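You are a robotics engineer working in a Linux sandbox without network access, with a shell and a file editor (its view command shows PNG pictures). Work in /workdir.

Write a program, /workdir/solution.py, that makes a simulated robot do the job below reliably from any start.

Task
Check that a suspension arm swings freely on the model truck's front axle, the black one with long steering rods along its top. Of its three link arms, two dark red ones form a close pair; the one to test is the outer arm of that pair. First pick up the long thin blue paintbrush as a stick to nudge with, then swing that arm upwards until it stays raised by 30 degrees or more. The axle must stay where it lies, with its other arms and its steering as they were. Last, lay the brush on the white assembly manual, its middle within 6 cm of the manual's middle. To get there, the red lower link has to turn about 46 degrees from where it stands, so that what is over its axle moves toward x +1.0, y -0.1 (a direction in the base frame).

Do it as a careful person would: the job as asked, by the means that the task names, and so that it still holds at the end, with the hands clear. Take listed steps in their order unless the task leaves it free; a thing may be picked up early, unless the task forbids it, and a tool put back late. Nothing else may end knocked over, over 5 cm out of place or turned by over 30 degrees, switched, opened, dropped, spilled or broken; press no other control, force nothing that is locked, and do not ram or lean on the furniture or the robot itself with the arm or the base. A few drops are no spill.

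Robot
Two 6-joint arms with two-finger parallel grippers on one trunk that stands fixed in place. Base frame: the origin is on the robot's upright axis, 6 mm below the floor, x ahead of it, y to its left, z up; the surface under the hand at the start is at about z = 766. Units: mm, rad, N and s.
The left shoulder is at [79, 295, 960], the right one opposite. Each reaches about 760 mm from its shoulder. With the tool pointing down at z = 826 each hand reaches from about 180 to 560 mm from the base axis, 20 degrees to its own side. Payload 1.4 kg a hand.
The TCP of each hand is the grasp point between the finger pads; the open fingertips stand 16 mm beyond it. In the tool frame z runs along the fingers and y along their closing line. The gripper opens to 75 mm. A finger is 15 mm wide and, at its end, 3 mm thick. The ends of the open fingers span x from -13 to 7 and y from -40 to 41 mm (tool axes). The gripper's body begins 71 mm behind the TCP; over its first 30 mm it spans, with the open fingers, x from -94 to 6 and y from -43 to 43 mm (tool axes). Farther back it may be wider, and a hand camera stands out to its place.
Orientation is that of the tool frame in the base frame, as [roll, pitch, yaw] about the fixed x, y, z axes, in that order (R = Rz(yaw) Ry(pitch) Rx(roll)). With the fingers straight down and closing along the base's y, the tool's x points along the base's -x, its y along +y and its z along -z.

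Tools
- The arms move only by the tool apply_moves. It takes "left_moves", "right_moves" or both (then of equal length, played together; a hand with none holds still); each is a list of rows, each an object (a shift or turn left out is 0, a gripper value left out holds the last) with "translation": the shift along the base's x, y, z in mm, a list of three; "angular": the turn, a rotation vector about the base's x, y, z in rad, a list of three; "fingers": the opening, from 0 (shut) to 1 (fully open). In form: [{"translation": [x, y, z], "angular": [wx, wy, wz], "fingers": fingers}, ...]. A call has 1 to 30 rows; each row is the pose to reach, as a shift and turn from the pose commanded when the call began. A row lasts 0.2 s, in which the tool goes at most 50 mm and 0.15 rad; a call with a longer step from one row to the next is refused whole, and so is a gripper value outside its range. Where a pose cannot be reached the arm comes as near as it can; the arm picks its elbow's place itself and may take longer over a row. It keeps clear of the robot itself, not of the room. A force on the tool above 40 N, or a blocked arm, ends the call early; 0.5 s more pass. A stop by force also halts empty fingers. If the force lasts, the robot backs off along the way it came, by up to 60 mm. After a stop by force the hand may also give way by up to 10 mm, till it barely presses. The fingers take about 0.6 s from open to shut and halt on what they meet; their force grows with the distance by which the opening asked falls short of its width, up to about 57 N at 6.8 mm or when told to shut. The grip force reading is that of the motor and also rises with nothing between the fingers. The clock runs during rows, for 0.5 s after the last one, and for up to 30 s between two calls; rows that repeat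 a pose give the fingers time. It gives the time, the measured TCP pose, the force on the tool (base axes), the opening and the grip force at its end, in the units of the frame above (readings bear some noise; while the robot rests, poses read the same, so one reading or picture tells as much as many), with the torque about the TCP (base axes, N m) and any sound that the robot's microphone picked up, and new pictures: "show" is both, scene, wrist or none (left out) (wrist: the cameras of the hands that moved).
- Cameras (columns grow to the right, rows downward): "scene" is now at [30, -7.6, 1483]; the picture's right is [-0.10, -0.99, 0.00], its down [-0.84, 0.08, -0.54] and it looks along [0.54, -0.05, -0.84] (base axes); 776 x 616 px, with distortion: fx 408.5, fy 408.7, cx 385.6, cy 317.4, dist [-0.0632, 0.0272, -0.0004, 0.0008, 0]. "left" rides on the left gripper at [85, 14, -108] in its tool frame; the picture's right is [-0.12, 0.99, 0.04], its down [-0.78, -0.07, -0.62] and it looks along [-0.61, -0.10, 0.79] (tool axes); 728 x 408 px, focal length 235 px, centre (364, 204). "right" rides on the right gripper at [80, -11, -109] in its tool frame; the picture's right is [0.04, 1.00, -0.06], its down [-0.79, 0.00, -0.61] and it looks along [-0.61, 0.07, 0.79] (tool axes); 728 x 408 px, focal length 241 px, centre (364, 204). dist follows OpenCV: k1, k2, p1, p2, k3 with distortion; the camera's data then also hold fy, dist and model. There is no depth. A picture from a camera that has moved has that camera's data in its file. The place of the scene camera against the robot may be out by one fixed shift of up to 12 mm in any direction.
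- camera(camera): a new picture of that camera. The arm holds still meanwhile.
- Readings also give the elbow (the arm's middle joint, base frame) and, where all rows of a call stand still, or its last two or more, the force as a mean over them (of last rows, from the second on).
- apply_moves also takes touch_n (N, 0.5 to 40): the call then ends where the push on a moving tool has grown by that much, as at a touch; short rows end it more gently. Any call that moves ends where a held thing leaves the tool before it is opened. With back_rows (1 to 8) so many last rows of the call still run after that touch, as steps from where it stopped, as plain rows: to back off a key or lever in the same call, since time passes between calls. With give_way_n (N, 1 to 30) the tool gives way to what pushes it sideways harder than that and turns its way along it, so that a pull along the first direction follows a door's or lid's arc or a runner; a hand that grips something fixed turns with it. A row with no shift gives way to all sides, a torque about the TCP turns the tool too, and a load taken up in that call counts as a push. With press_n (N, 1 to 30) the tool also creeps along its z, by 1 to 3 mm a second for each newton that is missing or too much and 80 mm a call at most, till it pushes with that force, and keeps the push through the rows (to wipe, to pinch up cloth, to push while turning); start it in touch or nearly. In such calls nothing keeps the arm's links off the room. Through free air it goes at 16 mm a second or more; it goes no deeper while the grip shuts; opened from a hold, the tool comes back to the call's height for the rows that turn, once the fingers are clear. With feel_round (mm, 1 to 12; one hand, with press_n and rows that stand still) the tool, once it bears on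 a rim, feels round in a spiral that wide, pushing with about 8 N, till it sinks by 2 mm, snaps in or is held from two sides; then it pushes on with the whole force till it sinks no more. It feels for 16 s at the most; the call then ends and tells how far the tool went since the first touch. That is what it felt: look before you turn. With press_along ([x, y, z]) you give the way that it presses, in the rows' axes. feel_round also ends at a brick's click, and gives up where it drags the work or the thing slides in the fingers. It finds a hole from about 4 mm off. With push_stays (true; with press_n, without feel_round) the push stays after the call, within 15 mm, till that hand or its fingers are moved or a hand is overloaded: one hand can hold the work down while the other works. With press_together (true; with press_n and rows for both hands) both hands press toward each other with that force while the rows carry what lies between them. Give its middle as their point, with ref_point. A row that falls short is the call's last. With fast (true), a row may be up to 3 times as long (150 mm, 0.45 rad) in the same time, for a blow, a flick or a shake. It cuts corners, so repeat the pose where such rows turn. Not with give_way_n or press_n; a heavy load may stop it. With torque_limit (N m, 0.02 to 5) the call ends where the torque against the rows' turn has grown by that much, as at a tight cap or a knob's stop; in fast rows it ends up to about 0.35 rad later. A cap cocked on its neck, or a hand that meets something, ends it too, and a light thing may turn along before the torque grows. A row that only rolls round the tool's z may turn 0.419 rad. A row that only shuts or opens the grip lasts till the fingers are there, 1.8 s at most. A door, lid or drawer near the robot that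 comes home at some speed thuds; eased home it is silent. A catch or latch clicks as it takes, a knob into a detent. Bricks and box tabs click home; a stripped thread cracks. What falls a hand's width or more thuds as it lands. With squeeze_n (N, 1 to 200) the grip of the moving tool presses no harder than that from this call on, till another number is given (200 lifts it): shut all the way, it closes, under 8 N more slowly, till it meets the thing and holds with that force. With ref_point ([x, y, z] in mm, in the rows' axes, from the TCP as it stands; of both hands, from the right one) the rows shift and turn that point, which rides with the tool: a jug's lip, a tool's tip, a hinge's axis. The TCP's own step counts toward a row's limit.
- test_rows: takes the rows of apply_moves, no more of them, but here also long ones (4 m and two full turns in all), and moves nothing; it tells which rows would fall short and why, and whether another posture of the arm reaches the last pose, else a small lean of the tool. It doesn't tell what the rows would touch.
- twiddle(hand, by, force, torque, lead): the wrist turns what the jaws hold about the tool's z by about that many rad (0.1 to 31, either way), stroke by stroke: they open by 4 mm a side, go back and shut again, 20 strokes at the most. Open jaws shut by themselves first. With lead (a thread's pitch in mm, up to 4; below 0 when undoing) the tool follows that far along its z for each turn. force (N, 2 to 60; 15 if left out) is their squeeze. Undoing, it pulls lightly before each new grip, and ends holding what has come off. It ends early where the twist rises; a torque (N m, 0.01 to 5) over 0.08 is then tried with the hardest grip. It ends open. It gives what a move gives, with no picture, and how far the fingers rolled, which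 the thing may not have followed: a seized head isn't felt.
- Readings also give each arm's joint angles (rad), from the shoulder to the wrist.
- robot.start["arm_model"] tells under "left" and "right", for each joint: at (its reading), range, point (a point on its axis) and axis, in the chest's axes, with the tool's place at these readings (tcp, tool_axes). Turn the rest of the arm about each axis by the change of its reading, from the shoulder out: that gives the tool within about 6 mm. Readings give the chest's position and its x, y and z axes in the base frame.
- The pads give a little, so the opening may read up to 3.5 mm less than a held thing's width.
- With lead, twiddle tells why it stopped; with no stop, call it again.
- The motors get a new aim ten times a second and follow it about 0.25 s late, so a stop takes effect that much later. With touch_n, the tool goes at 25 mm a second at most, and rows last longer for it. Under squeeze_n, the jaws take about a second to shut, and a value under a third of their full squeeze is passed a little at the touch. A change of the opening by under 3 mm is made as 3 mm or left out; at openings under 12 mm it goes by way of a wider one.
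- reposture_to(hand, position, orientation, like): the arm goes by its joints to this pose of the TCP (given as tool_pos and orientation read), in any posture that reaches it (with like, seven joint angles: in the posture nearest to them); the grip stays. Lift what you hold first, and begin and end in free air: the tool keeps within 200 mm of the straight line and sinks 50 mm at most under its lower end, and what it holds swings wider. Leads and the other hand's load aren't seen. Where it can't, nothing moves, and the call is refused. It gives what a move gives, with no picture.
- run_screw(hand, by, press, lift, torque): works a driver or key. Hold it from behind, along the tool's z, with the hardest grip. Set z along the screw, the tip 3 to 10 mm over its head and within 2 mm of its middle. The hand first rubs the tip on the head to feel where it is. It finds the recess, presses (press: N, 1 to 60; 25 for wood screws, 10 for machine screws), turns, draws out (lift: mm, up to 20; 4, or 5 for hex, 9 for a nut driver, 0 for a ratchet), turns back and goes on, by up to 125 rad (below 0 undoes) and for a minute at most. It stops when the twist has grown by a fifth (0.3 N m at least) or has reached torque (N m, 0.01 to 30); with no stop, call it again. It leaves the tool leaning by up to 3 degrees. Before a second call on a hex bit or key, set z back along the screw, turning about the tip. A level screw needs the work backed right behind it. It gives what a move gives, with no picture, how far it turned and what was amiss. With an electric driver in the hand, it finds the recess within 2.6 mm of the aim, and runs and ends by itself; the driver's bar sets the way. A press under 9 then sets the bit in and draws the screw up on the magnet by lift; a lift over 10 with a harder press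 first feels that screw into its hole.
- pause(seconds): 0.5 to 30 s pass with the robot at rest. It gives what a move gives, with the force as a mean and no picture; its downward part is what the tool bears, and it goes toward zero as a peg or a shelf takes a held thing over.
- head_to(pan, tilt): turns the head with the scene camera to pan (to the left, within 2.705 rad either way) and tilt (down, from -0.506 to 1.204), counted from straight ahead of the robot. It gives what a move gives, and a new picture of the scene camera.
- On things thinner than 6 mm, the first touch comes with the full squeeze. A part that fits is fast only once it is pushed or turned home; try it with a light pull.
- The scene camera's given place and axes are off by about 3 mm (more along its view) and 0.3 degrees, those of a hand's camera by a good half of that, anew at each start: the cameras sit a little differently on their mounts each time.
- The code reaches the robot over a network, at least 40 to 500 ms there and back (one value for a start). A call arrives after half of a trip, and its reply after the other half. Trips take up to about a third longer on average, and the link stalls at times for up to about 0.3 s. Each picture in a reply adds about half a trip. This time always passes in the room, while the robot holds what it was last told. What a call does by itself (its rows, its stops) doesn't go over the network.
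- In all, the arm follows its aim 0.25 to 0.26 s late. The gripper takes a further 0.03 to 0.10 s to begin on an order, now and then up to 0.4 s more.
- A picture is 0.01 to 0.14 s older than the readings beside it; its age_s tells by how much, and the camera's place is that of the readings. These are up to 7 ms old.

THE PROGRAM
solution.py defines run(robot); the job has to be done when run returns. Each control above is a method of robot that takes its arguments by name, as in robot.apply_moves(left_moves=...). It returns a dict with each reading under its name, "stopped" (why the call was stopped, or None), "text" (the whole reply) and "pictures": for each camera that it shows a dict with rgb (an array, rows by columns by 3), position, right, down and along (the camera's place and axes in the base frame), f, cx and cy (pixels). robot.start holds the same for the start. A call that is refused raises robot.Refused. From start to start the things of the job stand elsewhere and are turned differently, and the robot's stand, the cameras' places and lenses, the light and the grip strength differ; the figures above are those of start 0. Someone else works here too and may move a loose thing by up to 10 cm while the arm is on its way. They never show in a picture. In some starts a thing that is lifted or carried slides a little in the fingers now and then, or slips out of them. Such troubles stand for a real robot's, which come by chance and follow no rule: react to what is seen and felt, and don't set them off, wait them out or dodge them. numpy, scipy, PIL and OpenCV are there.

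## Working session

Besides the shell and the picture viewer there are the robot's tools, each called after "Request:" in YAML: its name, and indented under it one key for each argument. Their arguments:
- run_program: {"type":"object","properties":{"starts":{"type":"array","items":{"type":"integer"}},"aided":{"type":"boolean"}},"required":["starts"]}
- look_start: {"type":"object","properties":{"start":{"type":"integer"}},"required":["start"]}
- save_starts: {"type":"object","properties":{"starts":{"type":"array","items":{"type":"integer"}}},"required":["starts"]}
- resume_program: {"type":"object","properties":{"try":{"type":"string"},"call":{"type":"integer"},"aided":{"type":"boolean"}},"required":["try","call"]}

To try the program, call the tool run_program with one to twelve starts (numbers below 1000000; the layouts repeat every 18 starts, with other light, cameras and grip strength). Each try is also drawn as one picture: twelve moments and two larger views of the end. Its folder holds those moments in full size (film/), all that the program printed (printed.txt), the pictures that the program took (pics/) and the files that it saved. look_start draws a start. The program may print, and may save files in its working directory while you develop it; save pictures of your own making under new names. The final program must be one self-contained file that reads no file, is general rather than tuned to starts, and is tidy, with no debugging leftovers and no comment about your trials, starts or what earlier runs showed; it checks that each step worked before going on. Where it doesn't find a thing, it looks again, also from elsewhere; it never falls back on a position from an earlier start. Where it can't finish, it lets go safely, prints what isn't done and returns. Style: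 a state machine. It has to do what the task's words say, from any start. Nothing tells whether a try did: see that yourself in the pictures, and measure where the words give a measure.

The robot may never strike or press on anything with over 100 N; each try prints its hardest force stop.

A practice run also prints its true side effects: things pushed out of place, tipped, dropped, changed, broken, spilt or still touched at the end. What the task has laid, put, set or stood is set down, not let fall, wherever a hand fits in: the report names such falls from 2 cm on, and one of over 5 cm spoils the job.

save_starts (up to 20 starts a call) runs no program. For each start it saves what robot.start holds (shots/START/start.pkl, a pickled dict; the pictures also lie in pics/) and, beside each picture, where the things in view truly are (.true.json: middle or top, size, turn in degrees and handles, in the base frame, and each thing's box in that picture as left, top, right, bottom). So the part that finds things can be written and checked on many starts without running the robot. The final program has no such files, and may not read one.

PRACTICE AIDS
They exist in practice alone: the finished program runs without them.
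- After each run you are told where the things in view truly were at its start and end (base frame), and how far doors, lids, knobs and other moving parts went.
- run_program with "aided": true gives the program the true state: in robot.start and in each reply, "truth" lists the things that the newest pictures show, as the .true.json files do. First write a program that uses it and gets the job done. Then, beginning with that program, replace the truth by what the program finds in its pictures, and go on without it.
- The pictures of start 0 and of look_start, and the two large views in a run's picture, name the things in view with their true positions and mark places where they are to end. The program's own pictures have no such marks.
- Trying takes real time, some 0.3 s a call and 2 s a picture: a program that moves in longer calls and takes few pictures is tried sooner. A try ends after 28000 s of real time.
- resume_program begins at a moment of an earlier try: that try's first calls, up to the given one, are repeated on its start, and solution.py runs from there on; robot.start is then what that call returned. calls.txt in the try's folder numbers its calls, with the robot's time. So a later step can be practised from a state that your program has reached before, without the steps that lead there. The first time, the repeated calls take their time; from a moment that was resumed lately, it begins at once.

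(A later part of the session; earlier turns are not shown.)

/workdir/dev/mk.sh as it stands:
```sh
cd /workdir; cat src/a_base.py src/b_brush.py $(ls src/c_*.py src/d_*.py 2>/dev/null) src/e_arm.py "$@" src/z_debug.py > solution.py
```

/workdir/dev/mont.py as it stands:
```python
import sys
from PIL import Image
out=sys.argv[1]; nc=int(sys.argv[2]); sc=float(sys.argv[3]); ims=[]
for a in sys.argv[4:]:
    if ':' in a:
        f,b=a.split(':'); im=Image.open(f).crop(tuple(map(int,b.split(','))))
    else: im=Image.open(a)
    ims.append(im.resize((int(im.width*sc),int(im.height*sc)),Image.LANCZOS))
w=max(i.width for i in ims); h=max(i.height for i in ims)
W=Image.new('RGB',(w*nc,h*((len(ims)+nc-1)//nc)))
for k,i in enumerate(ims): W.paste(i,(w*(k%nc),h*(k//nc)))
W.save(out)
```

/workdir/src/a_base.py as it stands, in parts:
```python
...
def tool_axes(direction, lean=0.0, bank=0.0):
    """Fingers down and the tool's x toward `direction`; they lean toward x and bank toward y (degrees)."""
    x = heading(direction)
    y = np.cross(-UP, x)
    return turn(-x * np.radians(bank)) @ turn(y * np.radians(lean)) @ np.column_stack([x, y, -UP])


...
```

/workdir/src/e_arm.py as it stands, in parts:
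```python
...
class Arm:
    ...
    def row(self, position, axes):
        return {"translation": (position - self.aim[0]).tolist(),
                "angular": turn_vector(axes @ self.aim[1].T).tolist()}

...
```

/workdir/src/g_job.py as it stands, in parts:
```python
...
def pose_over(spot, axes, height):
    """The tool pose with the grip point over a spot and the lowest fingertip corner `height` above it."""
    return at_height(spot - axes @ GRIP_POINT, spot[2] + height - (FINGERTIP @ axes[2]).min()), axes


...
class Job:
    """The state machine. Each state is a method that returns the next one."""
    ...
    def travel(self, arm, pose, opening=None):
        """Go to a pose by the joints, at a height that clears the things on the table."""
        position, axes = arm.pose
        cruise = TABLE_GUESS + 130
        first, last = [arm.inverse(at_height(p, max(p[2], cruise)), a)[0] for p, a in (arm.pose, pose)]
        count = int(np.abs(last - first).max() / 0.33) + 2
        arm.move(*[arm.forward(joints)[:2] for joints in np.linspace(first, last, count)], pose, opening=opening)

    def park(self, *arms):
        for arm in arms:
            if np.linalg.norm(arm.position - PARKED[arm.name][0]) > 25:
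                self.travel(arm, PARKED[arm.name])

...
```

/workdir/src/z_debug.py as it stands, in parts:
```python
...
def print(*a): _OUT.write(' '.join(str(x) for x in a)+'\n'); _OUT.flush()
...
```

Request:
run_program:
  starts: [8,9,14]
  aided: true

```text
start 8: the program ran to its end; ended at 98 s after 50 calls; force stops 0; side effects: none; picture: runs/009_start8/film.png
truly, at the start (base frame, mm): grease brush middle [284.0, 146.0, 759.0], turned -90.0 degrees; red lower link middle [480.0, 299.0, 762.0], turned to -0.8 degrees (shut 0.0, open 53.0); assembly manual middle [488.0, -201.0, 757.0], turned -107.0 degrees; red upper link middle [483.0, 274.0, 772.0], turned to -0.6 degrees (shut 0.0, open 55.0); front lower link middle [483.0, 237.0, 769.0], turned to -0.6 degrees (shut 0.0, open 45.0); drag link middle [550.0, 234.0, 803.0], turned to 0.4 degrees (shut 0.0, open -70.0); link bracket middle [537.0, -40.0, 759.0], turned -51.0 degrees; tie rod middle [554.0, 252.0, 798.0], turned to -0.0 degrees (shut 0.0, open 33.0); hex bit middle [470.0, 419.0, 767.0], turned 59.0 degrees; manual page middle [488.0, -201.0, 760.0], its own corners [[386.0, -58.0, 760.0], [324.0, -263.0, 760.0], [590.0, -344.0, 760.0], [652.0, -138.0, 760.0]], 100% lying open; servo lead middle [534.0, 59.0, 759.0]; hex bit middle [475.0, 429.0, 767.0], turned 59.0 degrees; front axle middle [542.0, 254.0, 772.0], turned 88.0 degrees; hex bit middle [480.0, 440.0, 767.0], turned 59.0 degrees; loop strap length middle [586.0, 12.0, 805.0], turned to -0.0 degrees (shut 0.0, open 75.0); right steering knuckle middle [550.0, 340.0, 775.0], turned to 0.0 degrees (shut 0.0, open 32.0)
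truly, at the end (base frame, mm): grease brush middle [319.0, 24.0, 759.0], turned -80.0 degrees; red lower link middle [497.0, 298.0, 799.0], turned to 46.7 degrees (shut 0.0, open 53.0); assembly manual middle [488.0, -201.0, 757.0], turned -107.0 degrees; manual page middle [488.0, -201.0, 760.0], its own corners [[386.0, -58.0, 760.0], [324.0, -263.0, 760.0], [590.0, -344.0, 760.0], [652.0, -138.0, 760.0]], 100% lying open; link bracket middle [537.0, -40.0, 759.0], turned -51.0 degrees; tool case middle [473.0, 477.0, 763.0], turned -121.0 degrees; tool case lid middle [471.0, 475.0, 759.0], turned to 0.2 degrees (shut 0.0, open 100.0); hex bit middle [470.0, 419.0, 767.0], turned 59.0 degrees; hex bit middle [475.0, 429.0, 767.0], turned 59.0 degrees; hex bit middle [480.0, 440.0, 767.0], turned 59.0 degrees; hex bit middle [488.0, 448.0, 767.0], turned 59.0 degrees; hex bit middle [493.0, 459.0, 767.0], turned 59.0 degrees; bit handle middle [495.0, 503.0, 770.0], turned 59.0 degrees; hex bit middle [500.0, 468.0, 767.0], turned 59.0 degrees; loop strap length middle [590.0, 7.0, 810.0], turned to -0.0 degrees (shut 0.0, open 75.0); loop strap length middle [586.0, 12.0, 805.0], turned to -0.0 degrees (shut 0.0, open 75.0)
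truly, parts that move: red lower link turns from 0 (shut) to 53 (open) degrees: -0.8 at the start, -0.8 to 46.7 on the way, 46.7 at the end; red upper link turns from 0 (shut) to 55 (open) degrees: -0.6 at the start, -0.9 to -0.6 on the way, -0.9 at the end; front lower link turns from 0 (shut) to 45 (open) degrees: -0.6 at the start, -0.9 to -0.6 on the way, -0.9 at the end; drag link turns from 0 (shut) to -70 (open) degrees: 0.4 at the start, 0.4 to 0.6 on the way, 0.6 at the end; tie rod turns from 0 (shut) to 33 (open) degrees: -0 at the start, -0.1 to -0 on the way, -0.1 at the end; loop strap length turns from 0 (shut) to 75 (open) degrees: -0 at the start, -0 to -0 on the way, -0 at the end; right steering knuckle turns from 0 (shut) to 32 (open) degrees: 0 at the start, 0 to 0.1 on the way, 0.1 at the end; tool case lid turns from 0 (shut) to 100 (open) degrees: 0.2 at the start, 0.2 to 0.2 on the way, 0.2 at the end

start 9: the program ran to its end; ended at 88 s after 54 calls; force stops 0; side effects: none; picture: runs/009_start9/film.png
truly, at the start (base frame, mm): grease brush middle [351.0, -34.0, 773.0], turned -99.0 degrees; red lower link middle [492.0, 256.0, 776.0], turned to -0.8 degrees (shut 0.0, open 53.0); assembly manual middle [547.0, -231.0, 771.0], turned -4.0 degrees; link bracket middle [513.0, -8.0, 773.0], turned -102.0 degrees; red upper link middle [496.0, 231.0, 786.0], turned to -0.6 degrees (shut 0.0, open 55.0); front lower link middle [497.0, 194.0, 783.0], turned to -0.7 degrees (shut 0.0, open 45.0); drag link middle [563.0, 193.0, 817.0], turned to 0.4 degrees (shut 0.0, open -70.0); loop strap length middle [587.0, 7.0, 825.0], turned to -0.0 degrees (shut 0.0, open 75.0); tie rod middle [567.0, 212.0, 812.0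], turned to -0.0 degrees (shut 0.0, open 33.0); loop strap length middle [588.0, 15.0, 825.0], turned to -0.0 degrees (shut 0.0, open 75.0); loop strap length middle [587.0, 21.0, 819.0], turned to -0.0 degrees (shut 0.0, open 75.0); loop strap length middle [585.0, 24.0, 811.0], turned to -0.0 degrees (shut 0.0, open 75.0); front axle middle [555.0, 213.0, 786.0], turned 90.0 degrees; loop strap length middle [584.0, 25.0, 800.0], turned to -0.1 degrees (shut 0.0, open 75.0); loop strap length middle [584.0, 24.0, 788.0], turned to -0.0 degrees (shut 0.0, open 75.0); servo lead middle [550.0, 81.0, 773.0]
truly, at the end (base frame, mm): grease brush middle [311.0, 29.0, 773.0], turned -83.0 degrees; red lower link middle [513.0, 255.0, 817.0], turned to 53.0 degrees (shut 0.0, open 53.0); assembly manual middle [547.0, -231.0, 771.0], turned -4.0 degrees; manual page middle [547.0, -231.0, 774.0], its own corners [[430.0, -361.0, 775.0], [644.0, -377.0, 774.0], [665.0, -100.0, 774.0], [451.0, -84.0, 775.0]], 100% lying open; link bracket middle [513.0, -8.0, 773.0], turned -102.0 degrees; loop strap middle [585.0, -15.0, 814.0], turned to -0.0 degrees (shut 0.0, open 75.0); servo horn middle [606.0, -428.0, 811.0], turned to 25.0 degrees (shut 0.0, open 90.0); spare servo middle [597.0, -430.0, 787.0], turned -30.0 degrees; loop strap length middle [586.0, -3.0, 821.0], turned to -0.0 degrees (shut 0.0, open 75.0); hook strap middle [628.0, -21.0, 846.0], turned to -0.0 degrees (shut 0.0, open 75.0); loop strap length middle [588.0, 6.0, 825.0], turned to -0.1 degrees (shut 0.0, open 75.0); hook strap length middle [623.0, -17.0, 831.0], turned to -0.0 degrees (shut 0.0, open 75.0); loop strap length middle [588.0, 15.0, 825.0], turned to -0.1 degrees (shut 0.0, open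 75.0); hook strap length middle [617.0, -13.0, 814.0], turned to -0.1 degrees (shut 0.0, open 75.0); loop strap length middle [587.0, 20.0, 819.0], turned to -0.1 degrees (shut 0.0, open 75.0); loop strap length middle [586.0, 24.0, 811.0], turned to -0.1 degrees (shut 0.0, open 75.0)
truly, parts that move: red lower link turns from 0 (shut) to 53 (open) degrees: -0.8 at the start, -0.8 to 53 on the way, 53 at the end; red upper link turns from 0 (shut) to 55 (open) degrees: -0.6 at the start, -0.8 to -0.6 on the way, -0.8 at the end; front lower link turns from 0 (shut) to 45 (open) degrees: -0.7 at the start, -0.9 to -0.7 on the way, -0.9 at the end; drag link turns from 0 (shut) to -70 (open) degrees: 0.4 at the start, 0.4 to 0.6 on the way, 0.6 at the end; loop strap length turns from 0 (shut) to 75 (open) degrees: -0 at the start, -0.1 to -0 on the way, -0.1 at the end; tie rod turns from 0 (shut) to 33 (open) degrees: -0 at the start, -0.1 to -0 on the way, -0.1 at the end; loop strap length turns from 0 (shut) to 75 (open) degrees: -0 at the start, -0.1 to -0 on the way, -0.1 at the end; loop strap length turns from 0 (shut) to 75 (open) degrees: -0 at the start, -0.1 to -0 on the way, -0.1 at the end

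start 14: the program crashed; ended at 31 s after 27 calls; force stops 0; side effects: none; picture: runs/009_start14/film.png
truly, at the start (base frame, mm): grease brush middle [238.0, -77.0, 762.0], turned -99.0 degrees; red lower link middle [498.0, 266.0, 765.0], turned to -0.8 degrees (shut 0.0, open 53.0); assembly manual middle [473.0, -259.0, 760.0], turned -89.0 degrees; loop strap length middle [556.0, 2.0, 814.0], turned to -0.0 degrees (shut 0.0, open 75.0); loop strap length middle [554.0, 8.0, 809.0], turned to -0.0 degrees (shut 0.0, open 75.0); loop strap length middle [552.0, 11.0, 800.0], turned to -0.1 degrees (shut 0.0, open 75.0); link bracket middle [527.0, 6.0, 762.0], turned -40.0 degrees; loop strap length middle [550.0, 11.0, 790.0], turned to -0.1 degrees (shut 0.0, open 75.0); loop strap length middle [550.0, 11.0, 777.0], turned to -0.0 degrees (shut 0.0, open 75.0); servo lead middle [511.0, 66.0, 762.0]; manual page middle [473.0, -259.0, 763.0], its own corners [[332.0, -155.0, 764.0], [337.0, -370.0, 763.0], [615.0, -363.0, 763.0], [610.0, -149.0, 764.0]], 100% lying open; hook strap length middle [598.0, -20.0, 820.0], turned to -0.0 degrees (shut 0.0, open 75.0); hook strap middle [604.0, -23.0, 836.0], turned to -0.0 degrees (shut 0.0, open 75.0); hook strap length middle [591.0, -18.0, 803.0], turned to -0.0 degrees (shut 0.0, open 75.0); red upper link middle [500.0, 240.0, 775.0], turned to -0.6 degrees (shut 0.0, open 55.0); battery tray middle [563.0, 21.0, 780.0], turned -124.0 degrees
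truly, at the end (base frame, mm): grease brush middle [175.0, -65.0, 761.0], turned -114.0 degrees; red lower link middle [498.0, 266.0, 765.0], turned to -0.8 degrees (shut 0.0, open 53.0); assembly manual middle [473.0, -259.0, 760.0], turned -89.0 degrees; servo lead middle [511.0, 66.0, 762.0]; receiver box middle [410.0, -582.0, 783.0], turned -83.0 degrees; link bracket middle [527.0, 6.0, 762.0], turned -40.0 degrees; bind button middle [424.0, -608.0, 776.0], slid to -0.0 (shut 0.0, open 2.0); loop strap length middle [552.0, 11.0, 800.0], turned to -0.1 degrees (shut 0.0, open 75.0); loop strap length middle [554.0, 8.0, 809.0], turned to -0.0 degrees (shut 0.0, open 75.0); battery tray middle [563.0, 21.0, 780.0], turned -124.0 degrees; manual page middle [473.0, -259.0, 763.0], its own corners [[332.0, -155.0, 764.0], [337.0, -370.0, 763.0], [615.0, -363.0, 763.0], [610.0, -149.0, 764.0]], 100% lying open; hook strap length middle [585.0, -13.0, 777.0], turned to -0.0 degrees (shut 0.0, open 75.0); hook strap length middle [587.0, -15.0, 790.0], turned to -0.0 degrees (shut 0.0, open 75.0); radio transmitter middle [446.0, -726.0, 865.0], turned -166.0 degrees; front lower link middle [499.0, 204.0, 772.0], turned to -0.6 degrees (shut 0.0, open 45.0); servo horn middle [560.0, -475.0, 800.0], turned to 25.0 degrees (shut 0.0, open 90.0)
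truly, parts that move: red lower link turns from 0 (shut) to 53 (open) degrees: -0.8 at the start, -0.8 to -0.8 on the way, -0.8 at the end; loop strap length turns from 0 (shut) to 75 (open) degrees: -0 at the start, -0 to -0 on the way, -0 at the end; loop strap length turns from 0 (shut) to 75 (open) degrees: -0 at the start, -0 to -0 on the way, -0 at the end; loop strap length turns from 0 (shut) to 75 (open) degrees: -0.1 at the start, -0.1 to -0.1 on the way, -0.1 at the end; loop strap length turns from 0 (shut) to 75 (open) degrees: -0.1 at the start, -0.1 to -0.1 on the way, -0.1 at the end; loop strap length turns from 0 (shut) to 75 (open) degrees: -0 at the start, -0 to -0 on the way, -0 at the end; hook strap length turns from 0 (shut) to 75 (open) degrees: -0 at the start, -0 to -0 on the way, -0 at the end; hook strap turns from 0 (shut) to 75 (open) degrees: -0 at the start, -0 to -0 on the way, -0 at the end
rect cause of the following exception:

Traceback (most recent call last):
  File "solution.py", line 882, in run
    J.pick(g)
    ~~~~~~^^^
  File "solution.py", line 858, in pick
    arm.move((arm.position + CARRY_HEIGHT * UP, arm.axes), speed=60)
    ~~~~~~~~^^^^^^^^^^^^^^^^^^^^^^^^^^^^^^^^^^^^^^^^^^^^^^^^^^^^^^^^
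  File "solution.py", line 914, in _m
    try: _move(s,*w,**k)
         ~~~~~^^^^^^^^^^
  File "solution.py", line 534, in move
    stopped = self.rig.call("apply_moves", **{f"{self.name}_moves": rows})["stopped"]
              ~~~~~~~~~~~~~^^^^^^^^^^^^^^^^^^^^^^^^^^^^^^^^^^^^^^^^^^^^^^^
  File "solution.py", line 906, in _c
    r=_call(s,control,**a); _note(control,a,r)
  File "solution.py", line 564, in call
    raise StepFailed(f"{control} was refused: {refusal}") from refusal
<run_path>.StepFailed: apply_moves was refused: row 1 steps farther than a row can; nothing moved

During handling of the above exception, another exception occurred:

Traceback (most recent call last):
  File "solution.py", line 562, in call
    reply = getattr(self.robot, control)(**arguments)
Refused: row 1 steps farther than a row can; nothing moved

The above exception was the direct cause of the following exception:

Traceback (most recent call last):
  File "solution.py", line 919, in run
    try: _run(robot)
         ~~~~^^^^^^^
  File "solution.py", line 891, in run
    print('FAILED',e); L.move((L.position+[0,20,5],L.axes))
                       ~~~~~~^^^^^^^^^^^^^^^^^^^^^^^^^^^^^^
  File "solution.py", line 914, in _m
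    try: _move(s,*w,**k)
         ~~~~~^^^^^^^^^^
  File "solution.py", line 534, in move
    stopped = self.rig.call("apply_moves", **{f"{self.name}_moves": rows})["stopped"]
              ~~~~~~~~~~~~~^^^^^^^^^^^^^^^^^^^^^^^^^^^^^^^^^^^^^^^^^^^^^^^
  File "solution.py", line 906, in _c
    r=_call(s,control,**a); _note(control,a,r)
  File "solution.py", line 564, in call
    raise StepFailed(f"{control} was refused: {refusal}") from refusal
<run_path>.StepFailed: apply_moves was refused: row 1 steps farther than a row can; nothing moved
```

```bash
cd /workdir && for s in 8 9; do grep -E "^(survey|observe|way|FAIL|table)" runs/009_start$s/out.txt; grep -E " l t " runs/009_start$s/out.txt | sed 's/.* L //' | uniq | tr '\n' '|'; echo; done; cut -c1-190 runs/009_start14/out.txt | tail -28
```

```text
table 746.5388262823376
way 275 23.415020491221707 75.49287926732728
survey tip [-95.8 -43.2  46.7] slope 40 raised -0.2 out 75.0 TRUE tip [-93.5 -38.4  41.5] slope 44 raised 0.0
observe tip [-49.4  13.4  20.9] slope 38 raised -0.2 out 74.3 TRUE tip [-48.8  17.2  15. ] slope 42 raised 0.0
observe tip [-52.7  11.8   7.8] slope 38 raised -0.2 out 74.5 TRUE tip [-51.3  14.7   2.5] slope 42 raised 0.0
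observe tip [-53.1  14.3   0.8] slope 32 raised -0.2 out 76.0 TRUE tip [-51.3  15.5   1.5] slope 32 raised 0.0
observe tip [-53.4   9.4   1.7] slope 25 raised -0.2 out 76.0 TRUE tip [-51.    9.2   1.5] slope 24 raised 0.0
observe tip [-53.8  -2.4   1.9] slope 22 raised -0.2 out 75.5 TRUE tip [-53.3  -1.2   1. ] slope 21 raised 0.0
observe tip [-53.2  -3.2  13. ] slope 22 raised 11.7 out 75.2 TRUE tip [-52.3  -2.7  12. ] slope 21 raised 12.4
observe tip [-46.5  -2.   29.9] slope 22 raised 31.4 out 75.3 TRUE tip [-45.3  -2.6  29.5] slope 21 raised 32.5
observe tip [-37.3  -2.6  39.2] slope 22 raised 46.4 out 75.0 TRUE tip [-34.4  -3.   38. ] slope 21 raised 47.5
survey tip [-84.8 -66.9  83.4] slope 22 raised 46.9 out 76.5 TRUE tip [-82.7 -60.5  77. ] slope 21 raised 47.5
-0.8 [531.0, 294.0, 761.0] 0.04|11.6 [531.0, 294.0, 761.0] 0.03|31.7 [531.0, 294.0, 761.0] 0.03|46.7 [531.0, 294.0, 761.0] 0.03|
table 766.879503784534
way 270 20.0 76.75224948934788
survey tip [-99.8 -52.2  50.4] slope 39 raised -0.1 out 76.0 TRUE tip [-97.2 -50.   50. ] slope 42 raised 0.0
observe tip [-54.2  15.4  18.7] slope 38 raised -0.1 out 75.0 TRUE tip [-53.7  17.3  16.5] slope 41 raised 0.0
observe tip [-53.1  11.9   4.9] slope 38 raised -0.1 out 75.2 TRUE tip [-51.6  13.3   2.5] slope 41 raised 0.0
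observe tip [-53.3  13.4   1.5] slope 33 raised -0.1 out 75.5 TRUE tip [-53.4  13.7   1.5] slope 34 raised 0.0
observe tip [-52.9  13.5   1.7] slope 27 raised -0.1 out 75.5 TRUE tip [-51.9  13.5   1.5] slope 27 raised 0.0
observe tip [-52.9  13.2   1.6] slope 23 raised -0.1 out 75.5 TRUE tip [-52.1  13.6   1.5] slope 24 raised 0.0
observe tip [-45.2  -6.1   1.6] slope 18 raised -0.0 out 76.0 TRUE tip [-43.   -5.4   1.5] slope 19 raised 1.0
observe tip [-56.5 -13.3  15.1] slope 17 raised 15.5 out 75.8 TRUE tip [-54.  -13.7  14. ] slope 18 raised 16.5
observe tip [-47.6  -8.6  23.9] slope 17 raised 27.8 out 76.0 TRUE tip [-46.   -9.8  23. ] slope 18 raised 28.2
observe tip [-36.7  -7.5  43.2] slope 17 raised 50.7 out 75.8 TRUE tip [-33.2  -8.9  41. ] slope 18 raised 51.3
survey tip [-87.8 -72.2  81.4] slope 18 raised 52.8 out 77.0 TRUE tip [-84.3 -64.5  77. ] slope 19 raised 53.8
-0.8 [543.0, 253.0, 775.0] 0.01|0.2 [543.0, 253.0, 775.0] 0.0|15.7 [542.0, 253.0, 775.0] -0.01|27.4 [542.0, 253.0, 775.0] -0.01|50.5 [542.0, 253.0, 775.0] -0.01|53.0 [543.0, 253.0, 775.0] 0.0|
   #8 l t 18.7 at [231.5 -65.2 806.4] err [ 55.2 -11.7   0.6] [-0.6 -0.3 18.3] F [-1.2, 4.6, 1.4] w 40.0 B [175.0, -65.0, 761.0] yaw -114.0 z [750.0, 771.0] L -0.8 [549.0, 259.0, 764.0] 0.09
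   #9 pic left
Brush(point=array([211.1,  10.7, 766.7]), along=array([-0.5, -0.9, -0. ]), seen_length=120.0)
   #10 l t 20.1 at [230.  -63.1 803.3] err [53.7 -9.6 -2.5] [-0.2 -0.2 17.8] F [1.1, -1.9, -0.2] w 40.0 B [175.0, -65.0, 761.0] yaw -114.0 z [750.0, 771.0] L -0.8 [549.0, 259.0, 764.0] 0.09
   #11 pic left
Brush(point=array([211.2,  11.1, 766.7]), along=array([-0.5, -0.9, -0. ]), seen_length=113.0)
   #12 l t 21.3 at [229.4 -61.8 801.1] err [53.1 -8.7 -4.7] [-0.1 -0.1 17.9] F [-0.1, 1.7, 0.2] w 40.0 B [175.0, -65.0, 761.0] yaw -114.0 z [750.0, 771.0] L -0.8 [549.0, 259.0, 764.0] 0.09
   #13 pic left
Brush(point=array([211.4,  11.3, 766.7]), along=array([-0.5, -0.9, -0. ]), seen_length=110.0)
   #14 l t 22.5 at [229.5 -61.8 801.1] err [53.  -9.  -4.7] [-0.1 -0.1 17.8] F [0.5, -1.6, 0.0] w 40.0 B [175.0, -65.0, 761.0] yaw -114.0 z [750.0, 771.0] L -0.8 [549.0, 259.0, 764.0] 0.09
   #15 pic left
Brush(point=array([211.4,  11.3, 766.7]), along=array([-0.5, -0.9, -0. ]), seen_length=110.0)
   #16 l t 23.7 at [229.5 -61.8 801.1] err [53.  -9.  -4.7] [-0.1 -0.1 17.8] F [0.8, -2.2, 0.0] w 40.0 B [175.0, -65.0, 761.0] yaw -114.0 z [750.0, 771.0] L -0.8 [549.0, 259.0, 764.0] 0.09
   #17 pic left
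Brush(point=array([211.4,  11.3, 766.7]), along=array([-0.5, -0.9,  0. ]), seen_length=110.0)
   #18 l t 25.2 at [229.6 -56.3 796.9] err [53.1 -3.5 -8.9] [ 0.8 -0.1 17.2] F [1.5, -6.4, -1.0] w 40.0 B [175.0, -65.0, 761.0] yaw -114.0 z [750.0, 771.0] L -0.8 [549.0, 259.0, 764.0] 0.09
   #19 pic left
Brush(point=array([212.2,  12.5, 766.7]), along=array([-0.5, -0.9, -0. ]), seen_length=99.0)
   #20 l t 26.6 at [230.5 -50.2 796.1] err [53.3  1.4 -9.7] [ 1.  -0.  15.8] F [2.6, -7.7, -2.1] w 40.0 B [175.0, -65.0, 761.0] yaw -114.0 z [750.0, 771.0] L -0.8 [549.0, 259.0, 764.0] 0.09
   #21 pic left
Brush(point=array([212.6,  12.7, 766.7]), along=array([-0.5, -0.9,  0. ]), seen_length=87.0)
   #22 l t 28.0 at [230.9 -46.2 795.4] err [ 53.    5.4 -10.4] [ 0.6 -0.  14.7] F [1.7, -6.6, -2.6] w 40.0 B [175.0, -65.0, 761.0] yaw -114.0 z [750.0, 771.0] L -0.8 [549.0, 259.0, 764.0] 0.
   #23 pic left
Brush(point=array([212.9,  13.7, 766.7]), along=array([-0.5, -0.9, -0. ]), seen_length=81.0)
   #24 l t 29.4 at [233.8 -42.1 794.6] err [ 55.5   8.5 -11.2] [ 0.5 -0.4 13.3] F [2.9, -8.4, -1.4] w 40.0 B [175.0, -65.0, 761.0] yaw -114.0 z [750.0, 771.0] L -0.8 [549.0, 259.0, 764.0] 0.
   #25 l t 31.1 at [233.7 -42.  794.2] err [  0.   0. -30.] [0. 0. 0.] F [0.3, -4.4, -0.1] w 0.0 B [175.0, -65.0, 761.0] yaw -114.0 z [750.0, 771.0] L -0.8 [549.0, 259.0, 764.0] 0.09
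FAILED apply_moves was refused: row 1 steps farther than a row can; nothing moved
   #25 l t 31.1 at [233.7 -42.  794.2] err [  0. -20.  -5.] [0. 0. 0.] F [0.3, -4.4, -0.1] w 0.0 B [175.0, -65.0, 761.0] yaw -114.0 z [750.0, 771.0] L -0.8 [549.0, 259.0, 764.0] 0.09
```

View /workdir/runs/009_start9/film.png

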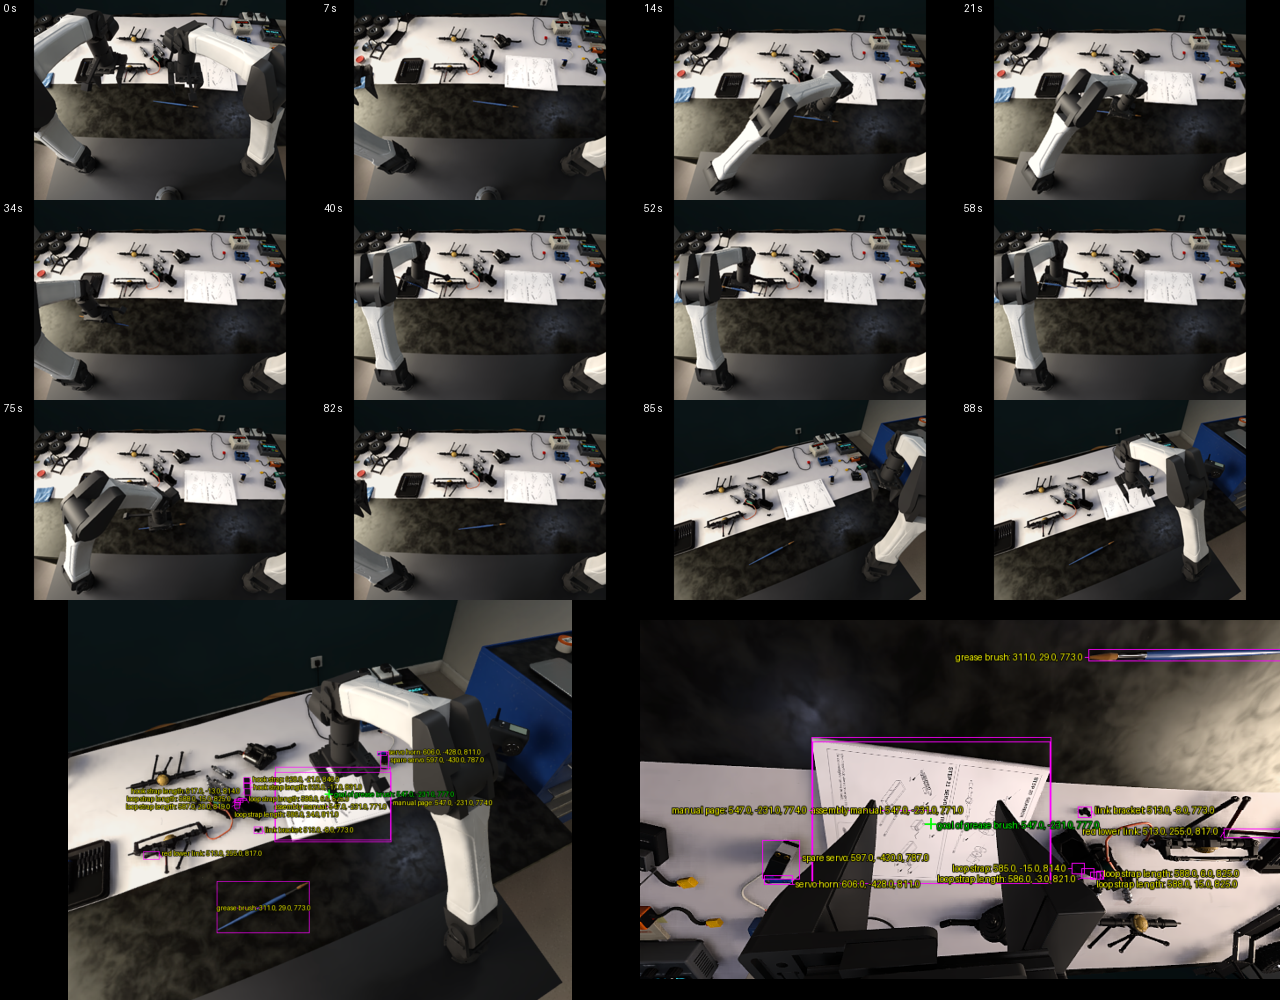

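```bash
cd /workdir && sed -n '/^way/,$p' runs/009_start9/out.txt | grep -v pic | sed 's/ w [0-9.]* B.*//' | cut -c1-150 | head -34; python - <<'E'
import pickle,numpy as np
np.set_printoptions(precision=3,suppress=True,linewidth=200)
L=pickle.load(open('runs/009_start9/log.pkl','rb'))
for i,(c,a,r) in enumerate(L):
    if c=='apply_moves' and 15<i<42: print(i,len(a['left_moves']),np.array(r['left_joint angles']),np.round(a['left_moves'][-1].get('translation',0),1))
E
```

```text
way 270 20.0 76.75224948934788
   #19 l t 34.1 at [310.1 247.5 837.5] err [-0.1  0.9 -1.5] [ 0.4 -0.   0.1] F [3.2, -1.4, 0.2]
   #20 l t 37.3 at [455.  247.6 875.8] err [0.1 0.4 0.5] [ 0.  -0.3  0.1] F [-4.8, 0.5, -0.8]
survey tip [-99.8 -52.2  50.4] slope 39 raised -0.1 out 76.0 TRUE tip [-97.2 -50.   50. ] slope 42 raised 0.0
   #22 l t 40.1 at [495.2 315.5 842.5] err [-1.6  2.8 -2.4] [-0.1  0.5  0.3] F [-0.3, 0.0, 0.8]
observe tip [-54.2  15.4  18.7] slope 38 raised -0.1 out 75.0 TRUE tip [-53.7  17.3  16.5] slope 41 raised 0.0
   #24 l t 41.5 at [496.3 311.9 828.8] err [-0.1 -0.7 -1. ] [-0.1  0.1 -0.2] F [-1.3, 1.3, 2.9]
observe tip [-53.1  11.9   4.9] slope 38 raised -0.1 out 75.2 TRUE tip [-51.6  13.3   2.5] slope 41 raised 0.0
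   #26 l t 43.6 at [496.5 319.9 820.2] err [ 0.1 -1.1 10.5] [-0.5 -0.2 -0.3] F [0.0, -1.0, 6.2]
observe tip [-53.3  13.4   1.5] slope 33 raised -0.1 out 75.5 TRUE tip [-53.4  13.7   1.5] slope 34 raised 0.0
   #28 l t 45.5 at [496.2 321.5 812.1] err [-0.2  2.9  4.7] [ 0.7 -0.1 -0.2] F [-0.3, 0.8, 6.2]
observe tip [-52.9  13.5   1.7] slope 27 raised -0.1 out 75.5 TRUE tip [-51.9  13.5   1.5] slope 27 raised 0.0
   #30 l t 47.6 at [495.2 320.8 807.5] err [-0.6 11.8  3.3] [ 1.6 -0.1  0.7] F [-3.9, 4.5, 7.5]
observe tip [-52.9  13.2   1.6] slope 23 raised -0.1 out 75.5 TRUE tip [-52.1  13.6   1.5] slope 24 raised 0.0
   #32 l t 49.6 at [503.  304.4 803.1] err [ 7.1 -2.4 -1.2] [ 0.1 -0.9  0.1] F [-5.2, 2.5, 2.7]
observe tip [-45.2  -6.1   1.6] slope 18 raised -0.0 out 76.0 TRUE tip [-43.   -5.4   1.5] slope 19 raised 1.0
   #34 l t 51.8 at [492.9 298.  815.7] err [-5.3 -6.5 -2.8] [-1.   1.1 -0.3] F [1.0, 0.7, -2.6]
observe tip [-56.5 -13.3  15.1] slope 17 raised 15.5 out 75.8 TRUE tip [-54.  -13.7  14. ] slope 18 raised 16.5
   #36 l t 54.3 at [501.1 304.4 824.1] err [-2.8 -0.5 -7.9] [-0.2  0.9 -0.3] F [-5.3, -0.8, 0.9]
observe tip [-47.6  -8.6  23.9] slope 17 raised 27.8 out 76.0 TRUE tip [-46.   -9.8  23. ] slope 18 raised 28.2
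   #38 l t 56.3 at [511.2 305.6 841.3] err [-0.8 -1.  -0.4] [-0.2 -0.   0.1] F [-6.3, 0.3, 0.0]
observe tip [-36.7  -7.5  43.2] slope 17 raised 50.7 out 75.8 TRUE tip [-33.2  -8.9  41. ] slope 18 raised 51.3
   #40 l t 58.3 at [513.2 330.2 839.5] err [ 2.7 -1.3 -2.4] [-0.1 -0.9 -0.1] F [5.8, -1.1, -0.6]
   #41 l t 60.5 at [459.3 245.  879.2] err [-1.4 -3.4  0.2] [-0.1  0.4 -0.4] F [5.3, -0.6, -0.5]
survey tip [-87.8 -72.2  81.4] slope 18 raised 52.8 out 77.0 TRUE tip [-84.3 -64.5  77. ] slope 19 raised 53.8
   #43 l t 62.9 at [353.3 316.2 880.1] err [ 1.6 -3.5  1.8] [-1.1 -0.2 -0.1] F [4.3, -1.3, 1.0]
   #44 l t 69.3 at [302.1  60.5 810.6] err [ 0.5 -3.5 -2.9] [-0.3  0.  -0. ] F [-3.0, 3.3, 0.3]
   #45 l t 71.2 at [300.6  65.2 785.2] err [-1.   1.2 13.7] [-0.   0.  -0.1] F [-1.9, 0.4, 12.2]
   #46 l t 72.3 at [300.5  65.2 786. ] err [-0.1  0.   4.8] [ 0.1 -0.   0. ] F [1.4, -2.9, 6.5]
   #47 l t 73.3 at [300.3  65.5 786. ] err [-0.2  0.3 -0.5] [0. 0. 0.] F [1.9, -3.4, 7.0]
   #49 l t 76.6 at [293.7  64.2 847.9] err [ 1.1 -0.9  1.5] [-0.4 -0.2  0.3] F [-1.1, 0.2, -2.4]
   #50 l t 82.0 at [270.4 470.5 981.3] err [0.4 0.5 1.3] [-0.  -0.1  0. ] F [0.1, -0.8, -1.5]
   #53 r t 87.7 at [ 416.7 -228.8  928.2] err [-0.3  2.2 -1.8] [ 0.6 -0.5  0.1] F [-4.4, -1.4, -1.8]
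16 4 [ 0.764  0.827  0.     1.386  1.056  1.796 -0.869] [ 17.5 -11.2  51.2]
18 17 [0.398 0.518 0.    1.808 0.883 1.634 0.459] [-44.6  91.2   7.3]
19 16 [-0.017  0.105  0.     2.337  0.703  1.491  1.538] [-37.4  77.8   9.7]
20 13 [0.194 0.569 0.    1.492 1.15  1.967 1.763] [146.2   2.8  33.6]
22 9 [0.014 0.682 0.    1.442 0.998 1.955 1.651] [ 36.9  61.5 -37.9]
24 3 [0.023 0.7   0.    1.471 0.944 1.957 1.648] [ -0.1  -2.2 -13.5]
26 6 [0.    0.703 0.    1.501 0.894 1.948 1.618] [ -0.4  12.4 -19.3]
28 5 [0.005 0.721 0.    1.508 0.876 1.97  1.63 ] [-0.  -3.7 -9.4]
30 6 [0.014 0.728 0.    1.517 0.871 1.986 1.655] [ -1.2 -12.2  -6.6]
32 6 [0.042 0.752 0.    1.492 0.862 1.962 1.667] [ 10.6 -11.    4.8]
34 7 [0.049 0.719 0.    1.489 0.925 1.941 1.665] [-4.1  0.2 32.4]
36 8 [0.035 0.73  0.    1.438 0.956 1.943 1.66 ] [ 3.5 11.1 -2.6]
38 6 [0.031 0.735 0.    1.356 1.025 1.943 1.682] [10.4  1.3 15.2]
40 6 [-0.021  0.731  0.     1.37   0.99   1.948  1.648] [ 2.  25.7  8.8]
41 8 [0.192 0.55  0.    1.508 1.136 1.948 1.868] [-56.  -88.7  38.1]
```

View /workdir/runs/009_start14/film.png

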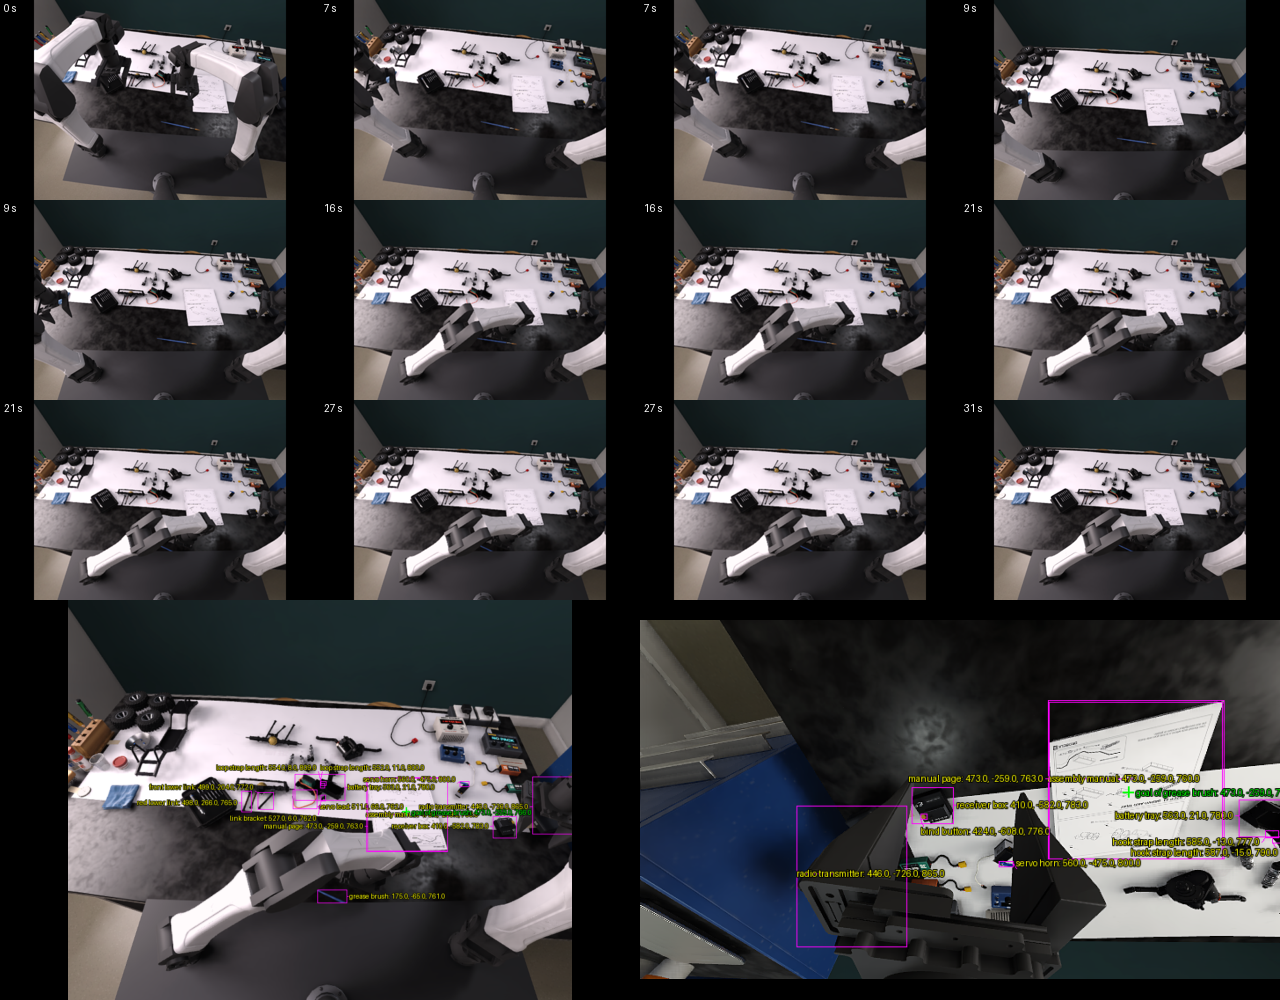

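```bash
cd /workdir && cat > dev/exp4.py <<'E'

def run(robot):
    J=Job(robot); rig=J.rig; L,Rt=J.left,J.right
    J.park(Rt)
    for d in (40,65,90,120,150,180):
        J.travel(L,pose_over(np.array([300.,40,762]),tool_axes(d),60),30)
        for lean in (-30,0,30):
            out=[]
            for bank in (0,-15,-30):
                R=tool_axes(d,lean,bank)
                def ok(x):
                    rows=[L.row(*pose_over(np.array([xx,40.,762]),R,h)) for xx,h in ((300,40),(x,25),(x,-5))]
                    t=robot.test_rows(left_moves=rows)['text']
                    return 'every row is in reach' in t,t
                lo,hi=120,312
                for _ in range(5):
                    m=(lo+hi)/2; g,t=ok(m)
                    if g: hi=m
                    else: lo=m; last=t
                out.append(hi)
            print(d,lean,out,last[:330].replace('\n',' | ') if lean==0 else '')
E
bash dev/mk.sh src/f_nudge.py src/g_job.py dev/exp4.py
```

```text
(no output)
```

Request:
run_program:
  starts: [9]
  aided: true

```text
start 9: the program ran to its end; ended at 57 s after 277 calls; force stops 0; side effects: none; picture: runs/010_start9/film.png
truly, at the start (base frame, mm): grease brush middle [351.0, -34.0, 773.0], turned -99.0 degrees; red lower link middle [492.0, 256.0, 776.0], turned to -0.8 degrees (shut 0.0, open 53.0); assembly manual middle [547.0, -231.0, 771.0], turned -4.0 degrees; link bracket middle [513.0, -8.0, 773.0], turned -102.0 degrees; red upper link middle [496.0, 231.0, 786.0], turned to -0.6 degrees (shut 0.0, open 55.0); front lower link middle [497.0, 194.0, 783.0], turned to -0.7 degrees (shut 0.0, open 45.0); drag link middle [563.0, 193.0, 817.0], turned to 0.4 degrees (shut 0.0, open -70.0); loop strap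 length middle [587.0, 7.0, 825.0], turned to -0.0 degrees (shut 0.0, open 75.0); tie rod middle [567.0, 212.0, 812.0], turned to -0.0 degrees (shut 0.0, open 33.0); loop strap length middle [588.0, 15.0, 825.0], turned to -0.0 degrees (shut 0.0, open 75.0); loop strap length middle [587.0, 21.0, 819.0], turned to -0.0 degrees (shut 0.0, open 75.0); loop strap length middle [585.0, 24.0, 811.0], turned to -0.0 degrees (shut 0.0, open 75.0); front axle middle [555.0, 213.0, 786.0], turned 90.0 degrees; loop strap length middle [584.0, 25.0, 800.0], turned to -0.1 degrees (shut 0.0, open 75.0); loop strap length middle [584.0, 24.0, 788.0], turned to -0.0 degrees (shut 0.0, open 75.0); servo lead middle [550.0, 81.0, 773.0]
truly, at the end (base frame, mm): grease brush middle [351.0, -34.0, 773.0], turned -99.0 degrees; red lower link middle [492.0, 256.0, 776.0], turned to -0.8 degrees (shut 0.0, open 53.0); assembly manual middle [547.0, -231.0, 771.0], turned -4.0 degrees; link bracket middle [513.0, -8.0, 773.0], turned -102.0 degrees; front lower link middle [497.0, 194.0, 783.0], turned to -0.7 degrees (shut 0.0, open 45.0); servo lead middle [550.0, 81.0, 773.0]; red upper link middle [496.0, 231.0, 786.0], turned to -0.6 degrees (shut 0.0, open 55.0); left steering knuckle middle [560.0, 127.0, 789.0], turned to 0.0 degrees (shut 0.0, open 32.0); loop strap length middle [587.0, 7.0, 825.0], turned to -0.0 degrees (shut 0.0, open 75.0); loop strap length middle [586.0, -3.0, 821.0], turned to -0.0 degrees (shut 0.0, open 75.0); loop strap middle [585.0, -15.0, 814.0], turned to -0.0 degrees (shut 0.0, open 75.0); drag link middle [563.0, 193.0, 817.0], turned to 0.4 degrees (shut 0.0, open -70.0); front axle middle [555.0, 213.0, 786.0], turned 90.0 degrees; battery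 tray middle [599.0, 31.0, 791.0], turned -137.0 degrees; tie rod middle [567.0, 212.0, 812.0], turned to -0.0 degrees (shut 0.0, open 33.0); hook strap length middle [613.0, -10.0, 800.0], turned to -0.0 degrees (shut 0.0, open 75.0)
truly, parts that move: red lower link turns from 0 (shut) to 53 (open) degrees: -0.8 at the start, -0.8 to -0.8 on the way, -0.8 at the end; red upper link turns from 0 (shut) to 55 (open) degrees: -0.6 at the start, -0.6 to -0.6 on the way, -0.6 at the end; front lower link turns from 0 (shut) to 45 (open) degrees: -0.7 at the start, -0.7 to -0.7 on the way, -0.7 at the end; drag link turns from 0 (shut) to -70 (open) degrees: 0.4 at the start, 0.4 to 0.4 on the way, 0.4 at the end; loop strap length turns from 0 (shut) to 75 (open) degrees: -0 at the start, -0 to -0 on the way, -0 at the end; tie rod turns from 0 (shut) to 33 (open) degrees: -0 at the start, -0 to -0 on the way, -0 at the end; loop strap length turns from 0 (shut) to 75 (open) degrees: -0 at the start, -0 to -0 on the way, -0 at the end; loop strap length turns from 0 (shut) to 75 (open) degrees: -0 at the start, -0 to -0 on the way, -0 at the end
```

```bash
cd /workdir && grep -v "^   #" runs/010_start9/out.txt
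```

```text
40 -30 [216.0, 198.0, 312] 
40 0 [258.0, 246.0, 234.0] left hand would fall short: row 3 (row 3: the arm would meet the robot's body; short by 25.0 mm and 0.0 rad; no clear posture reaches the last pose from here; it does with the tool turned by [-0.244, 0.0, 0.087] rad about the base axes)
40 30 [282.0, 276.0, 264.0] 
65 -30 [216.0, 192.0, 180.0] 
65 0 [240.0, 222.0, 204.0] left hand would fall short: row 3 (row 3: the arm would meet the robot's body; short by 26.0 mm and 0.0 rad; no clear posture reaches the last pose from here; it does with the tool turned by [0.105, 0.244, 0.0] rad about the base axes)
65 30 [252.0, 240.0, 312] 
90 -30 [210.0, 192.0, 186.0] 
90 0 [210.0, 192.0, 180.0] left hand would fall short: row 2 (row 2: the arm would meet the robot's body; short by 9.0 mm and 0.0 rad; another posture of the arm reaches the last pose)
90 30 [210.0, 312, 312] 
120 -30 [246.0, 234.0, 222.0] 
120 0 [210.0, 192.0, 186.0] left hand would fall short: row 2 (row 2: the arm would meet the robot's body; short by 9.0 mm and 0.0 rad; another posture of the arm reaches the last pose)
120 30 [192.0, 312, 312] 
150 -30 [306.0, 300.0, 294.0] 
150 0 [198.0, 192.0, 216.0] left hand would fall short: row 3 (row 3: the arm would meet the robot's body; short by 4.0 mm and 0.0 rad; no clear posture reaches the last pose from here; it does with the tool turned by [-0.087, 0.227, -0.087] rad about the base axes)
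150 30 [186.0, 186.0, 186.0] 
180 -30 [312, 312, 312] 
180 0 [186.0, 186.0, 264.0] left hand would fall short: row 3 (row 3: the arm would meet the robot's body; short by 6.0 mm and 0.0 rad; no clear posture reaches the last pose from here; it does with the tool turned by [-0.192, 0.157, -0.087] rad about the base axes)
180 30 [180.0, 180.0, 180.0] 
```

```bash
cd /workdir && ls runs/009_start14/pics/*.png | tr '\n' ' '; python dev/mont.py /tmp/m.png 2 0.9 runs/009_start14/pics/006_left.png runs/009_start14/pics/009_left.png runs/009_start14/pics/000_left.png shots/13/pics/000_right.png; sed -n 1,14p runs/009_start14/out.txt | cut -c1-200
```

```text
runs/009_start14/pics/000_left.png runs/009_start14/pics/000_right.png runs/009_start14/pics/000_scene.png runs/009_start14/pics/004_scene.png runs/009_start14/pics/007_left.png runs/009_start14/pics/009_left.png runs/009_start14/pics/011_left.png runs/009_start14/pics/013_left.png runs/009_start14/pics/016_left.png runs/009_start14/pics/018_left.png runs/009_start14/pics/020_left.png runs/009_start14/pics/022_left.png runs/009_start14/pics/025_left.png runs/009_start14/pics/027_left.png    #1 l t 3.0 at [268.6 469.3 977.9] err [-1.4 -0.7 -2.1] [0.4 0.4 0. ] F [-0.8, -1.0, 0.3] w 75.0 B [238.0, -77.0, 762.0] yaw -99.0 z [757.0, 767.0] L -0.8 [549.0, 259.0, 764.0] 0.09
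   #2 r t 7.3 at [ 269.8 -472.4  980.8] err [-0.2 -2.4  0.8] [-0.5  0.  -0. ] F [2.1, -0.2, 0.3] w 75.0 B [238.0, -77.0, 762.0] yaw -99.0 z [757.0, 767.0] L -0.8 [549.0, 259.0, 764.0] 0.09
   #3 pic scene
Brush(point=array([259.3,  29.3, 767. ]), along=array([-0.2, -1. , -0. ]), seen_length=162.0)
Grasp(arm=<<run_path>.Arm object at 0x7f4093ded6a0>, distance=79, faces_point=True, lean=15, bank=0.0, as_stick=True)
   #4 l t 15.6 at [246.2 -45.  844.4] err [-1.9 -2.1 -1.4] [-0.1  0.7 -0.2] F [-0.3, 0.1, 1.8] w 40.0 B [238.0, -77.0, 762.0] yaw -99.0 z [757.0, 767.0] L -0.8 [549.0, 259.0, 764.0] 0.09
   #5 pic left
Brush(point=array([244. ,   9. , 766.7]), along=array([-0.2, -1. ,  0. ]), seen_length=170.0)
   #6 l t 17.4 at [231.6 -65.2 806.5] err [ 0.8 -2.4  0.7] [-0.6 -0.4  0.2] F [-0.9, 6.5, 1.8] w 40.0 B [175.0, -65.0, 761.0] yaw -114.0 z [750.0, 771.0] L -0.8 [549.0, 259.0, 764.0] 0.09
   #7 pic left
Brush(point=array([211.1,  10.7, 766.7]), along=array([-0.5, -0.9, -0. ]), seen_length=120.0)
   #8 l t 18.7 at [231.5 -65.2 806.4] err [ 55.2 -11.7   0.6] [-0.6 -0.3 18.3] F [-1.2, 4.6, 1.4] w 40.0 B [175.0, -65.0, 761.0] yaw -114.0 z [750.0, 771.0] L -0.8 [549.0, 259.0, 764.0] 0.09
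   #9 pic left
Brush(point=array([211.1,  10.7, 766.7]), along=array([-0.5, -0.9, -0. ]), seen_length=120.0)Traceback (most recent call last):
  File "/workdir/dev/mont.py", line 7, in <module>
    else: im=Image.open(a)
             ~~~~~~~~~~^^^
    fp = builtins.open(filename, "rb")
FileNotFoundError: [Errno 2] No such file or directory: 'runs/009_start14/pics/006_left.png'
```

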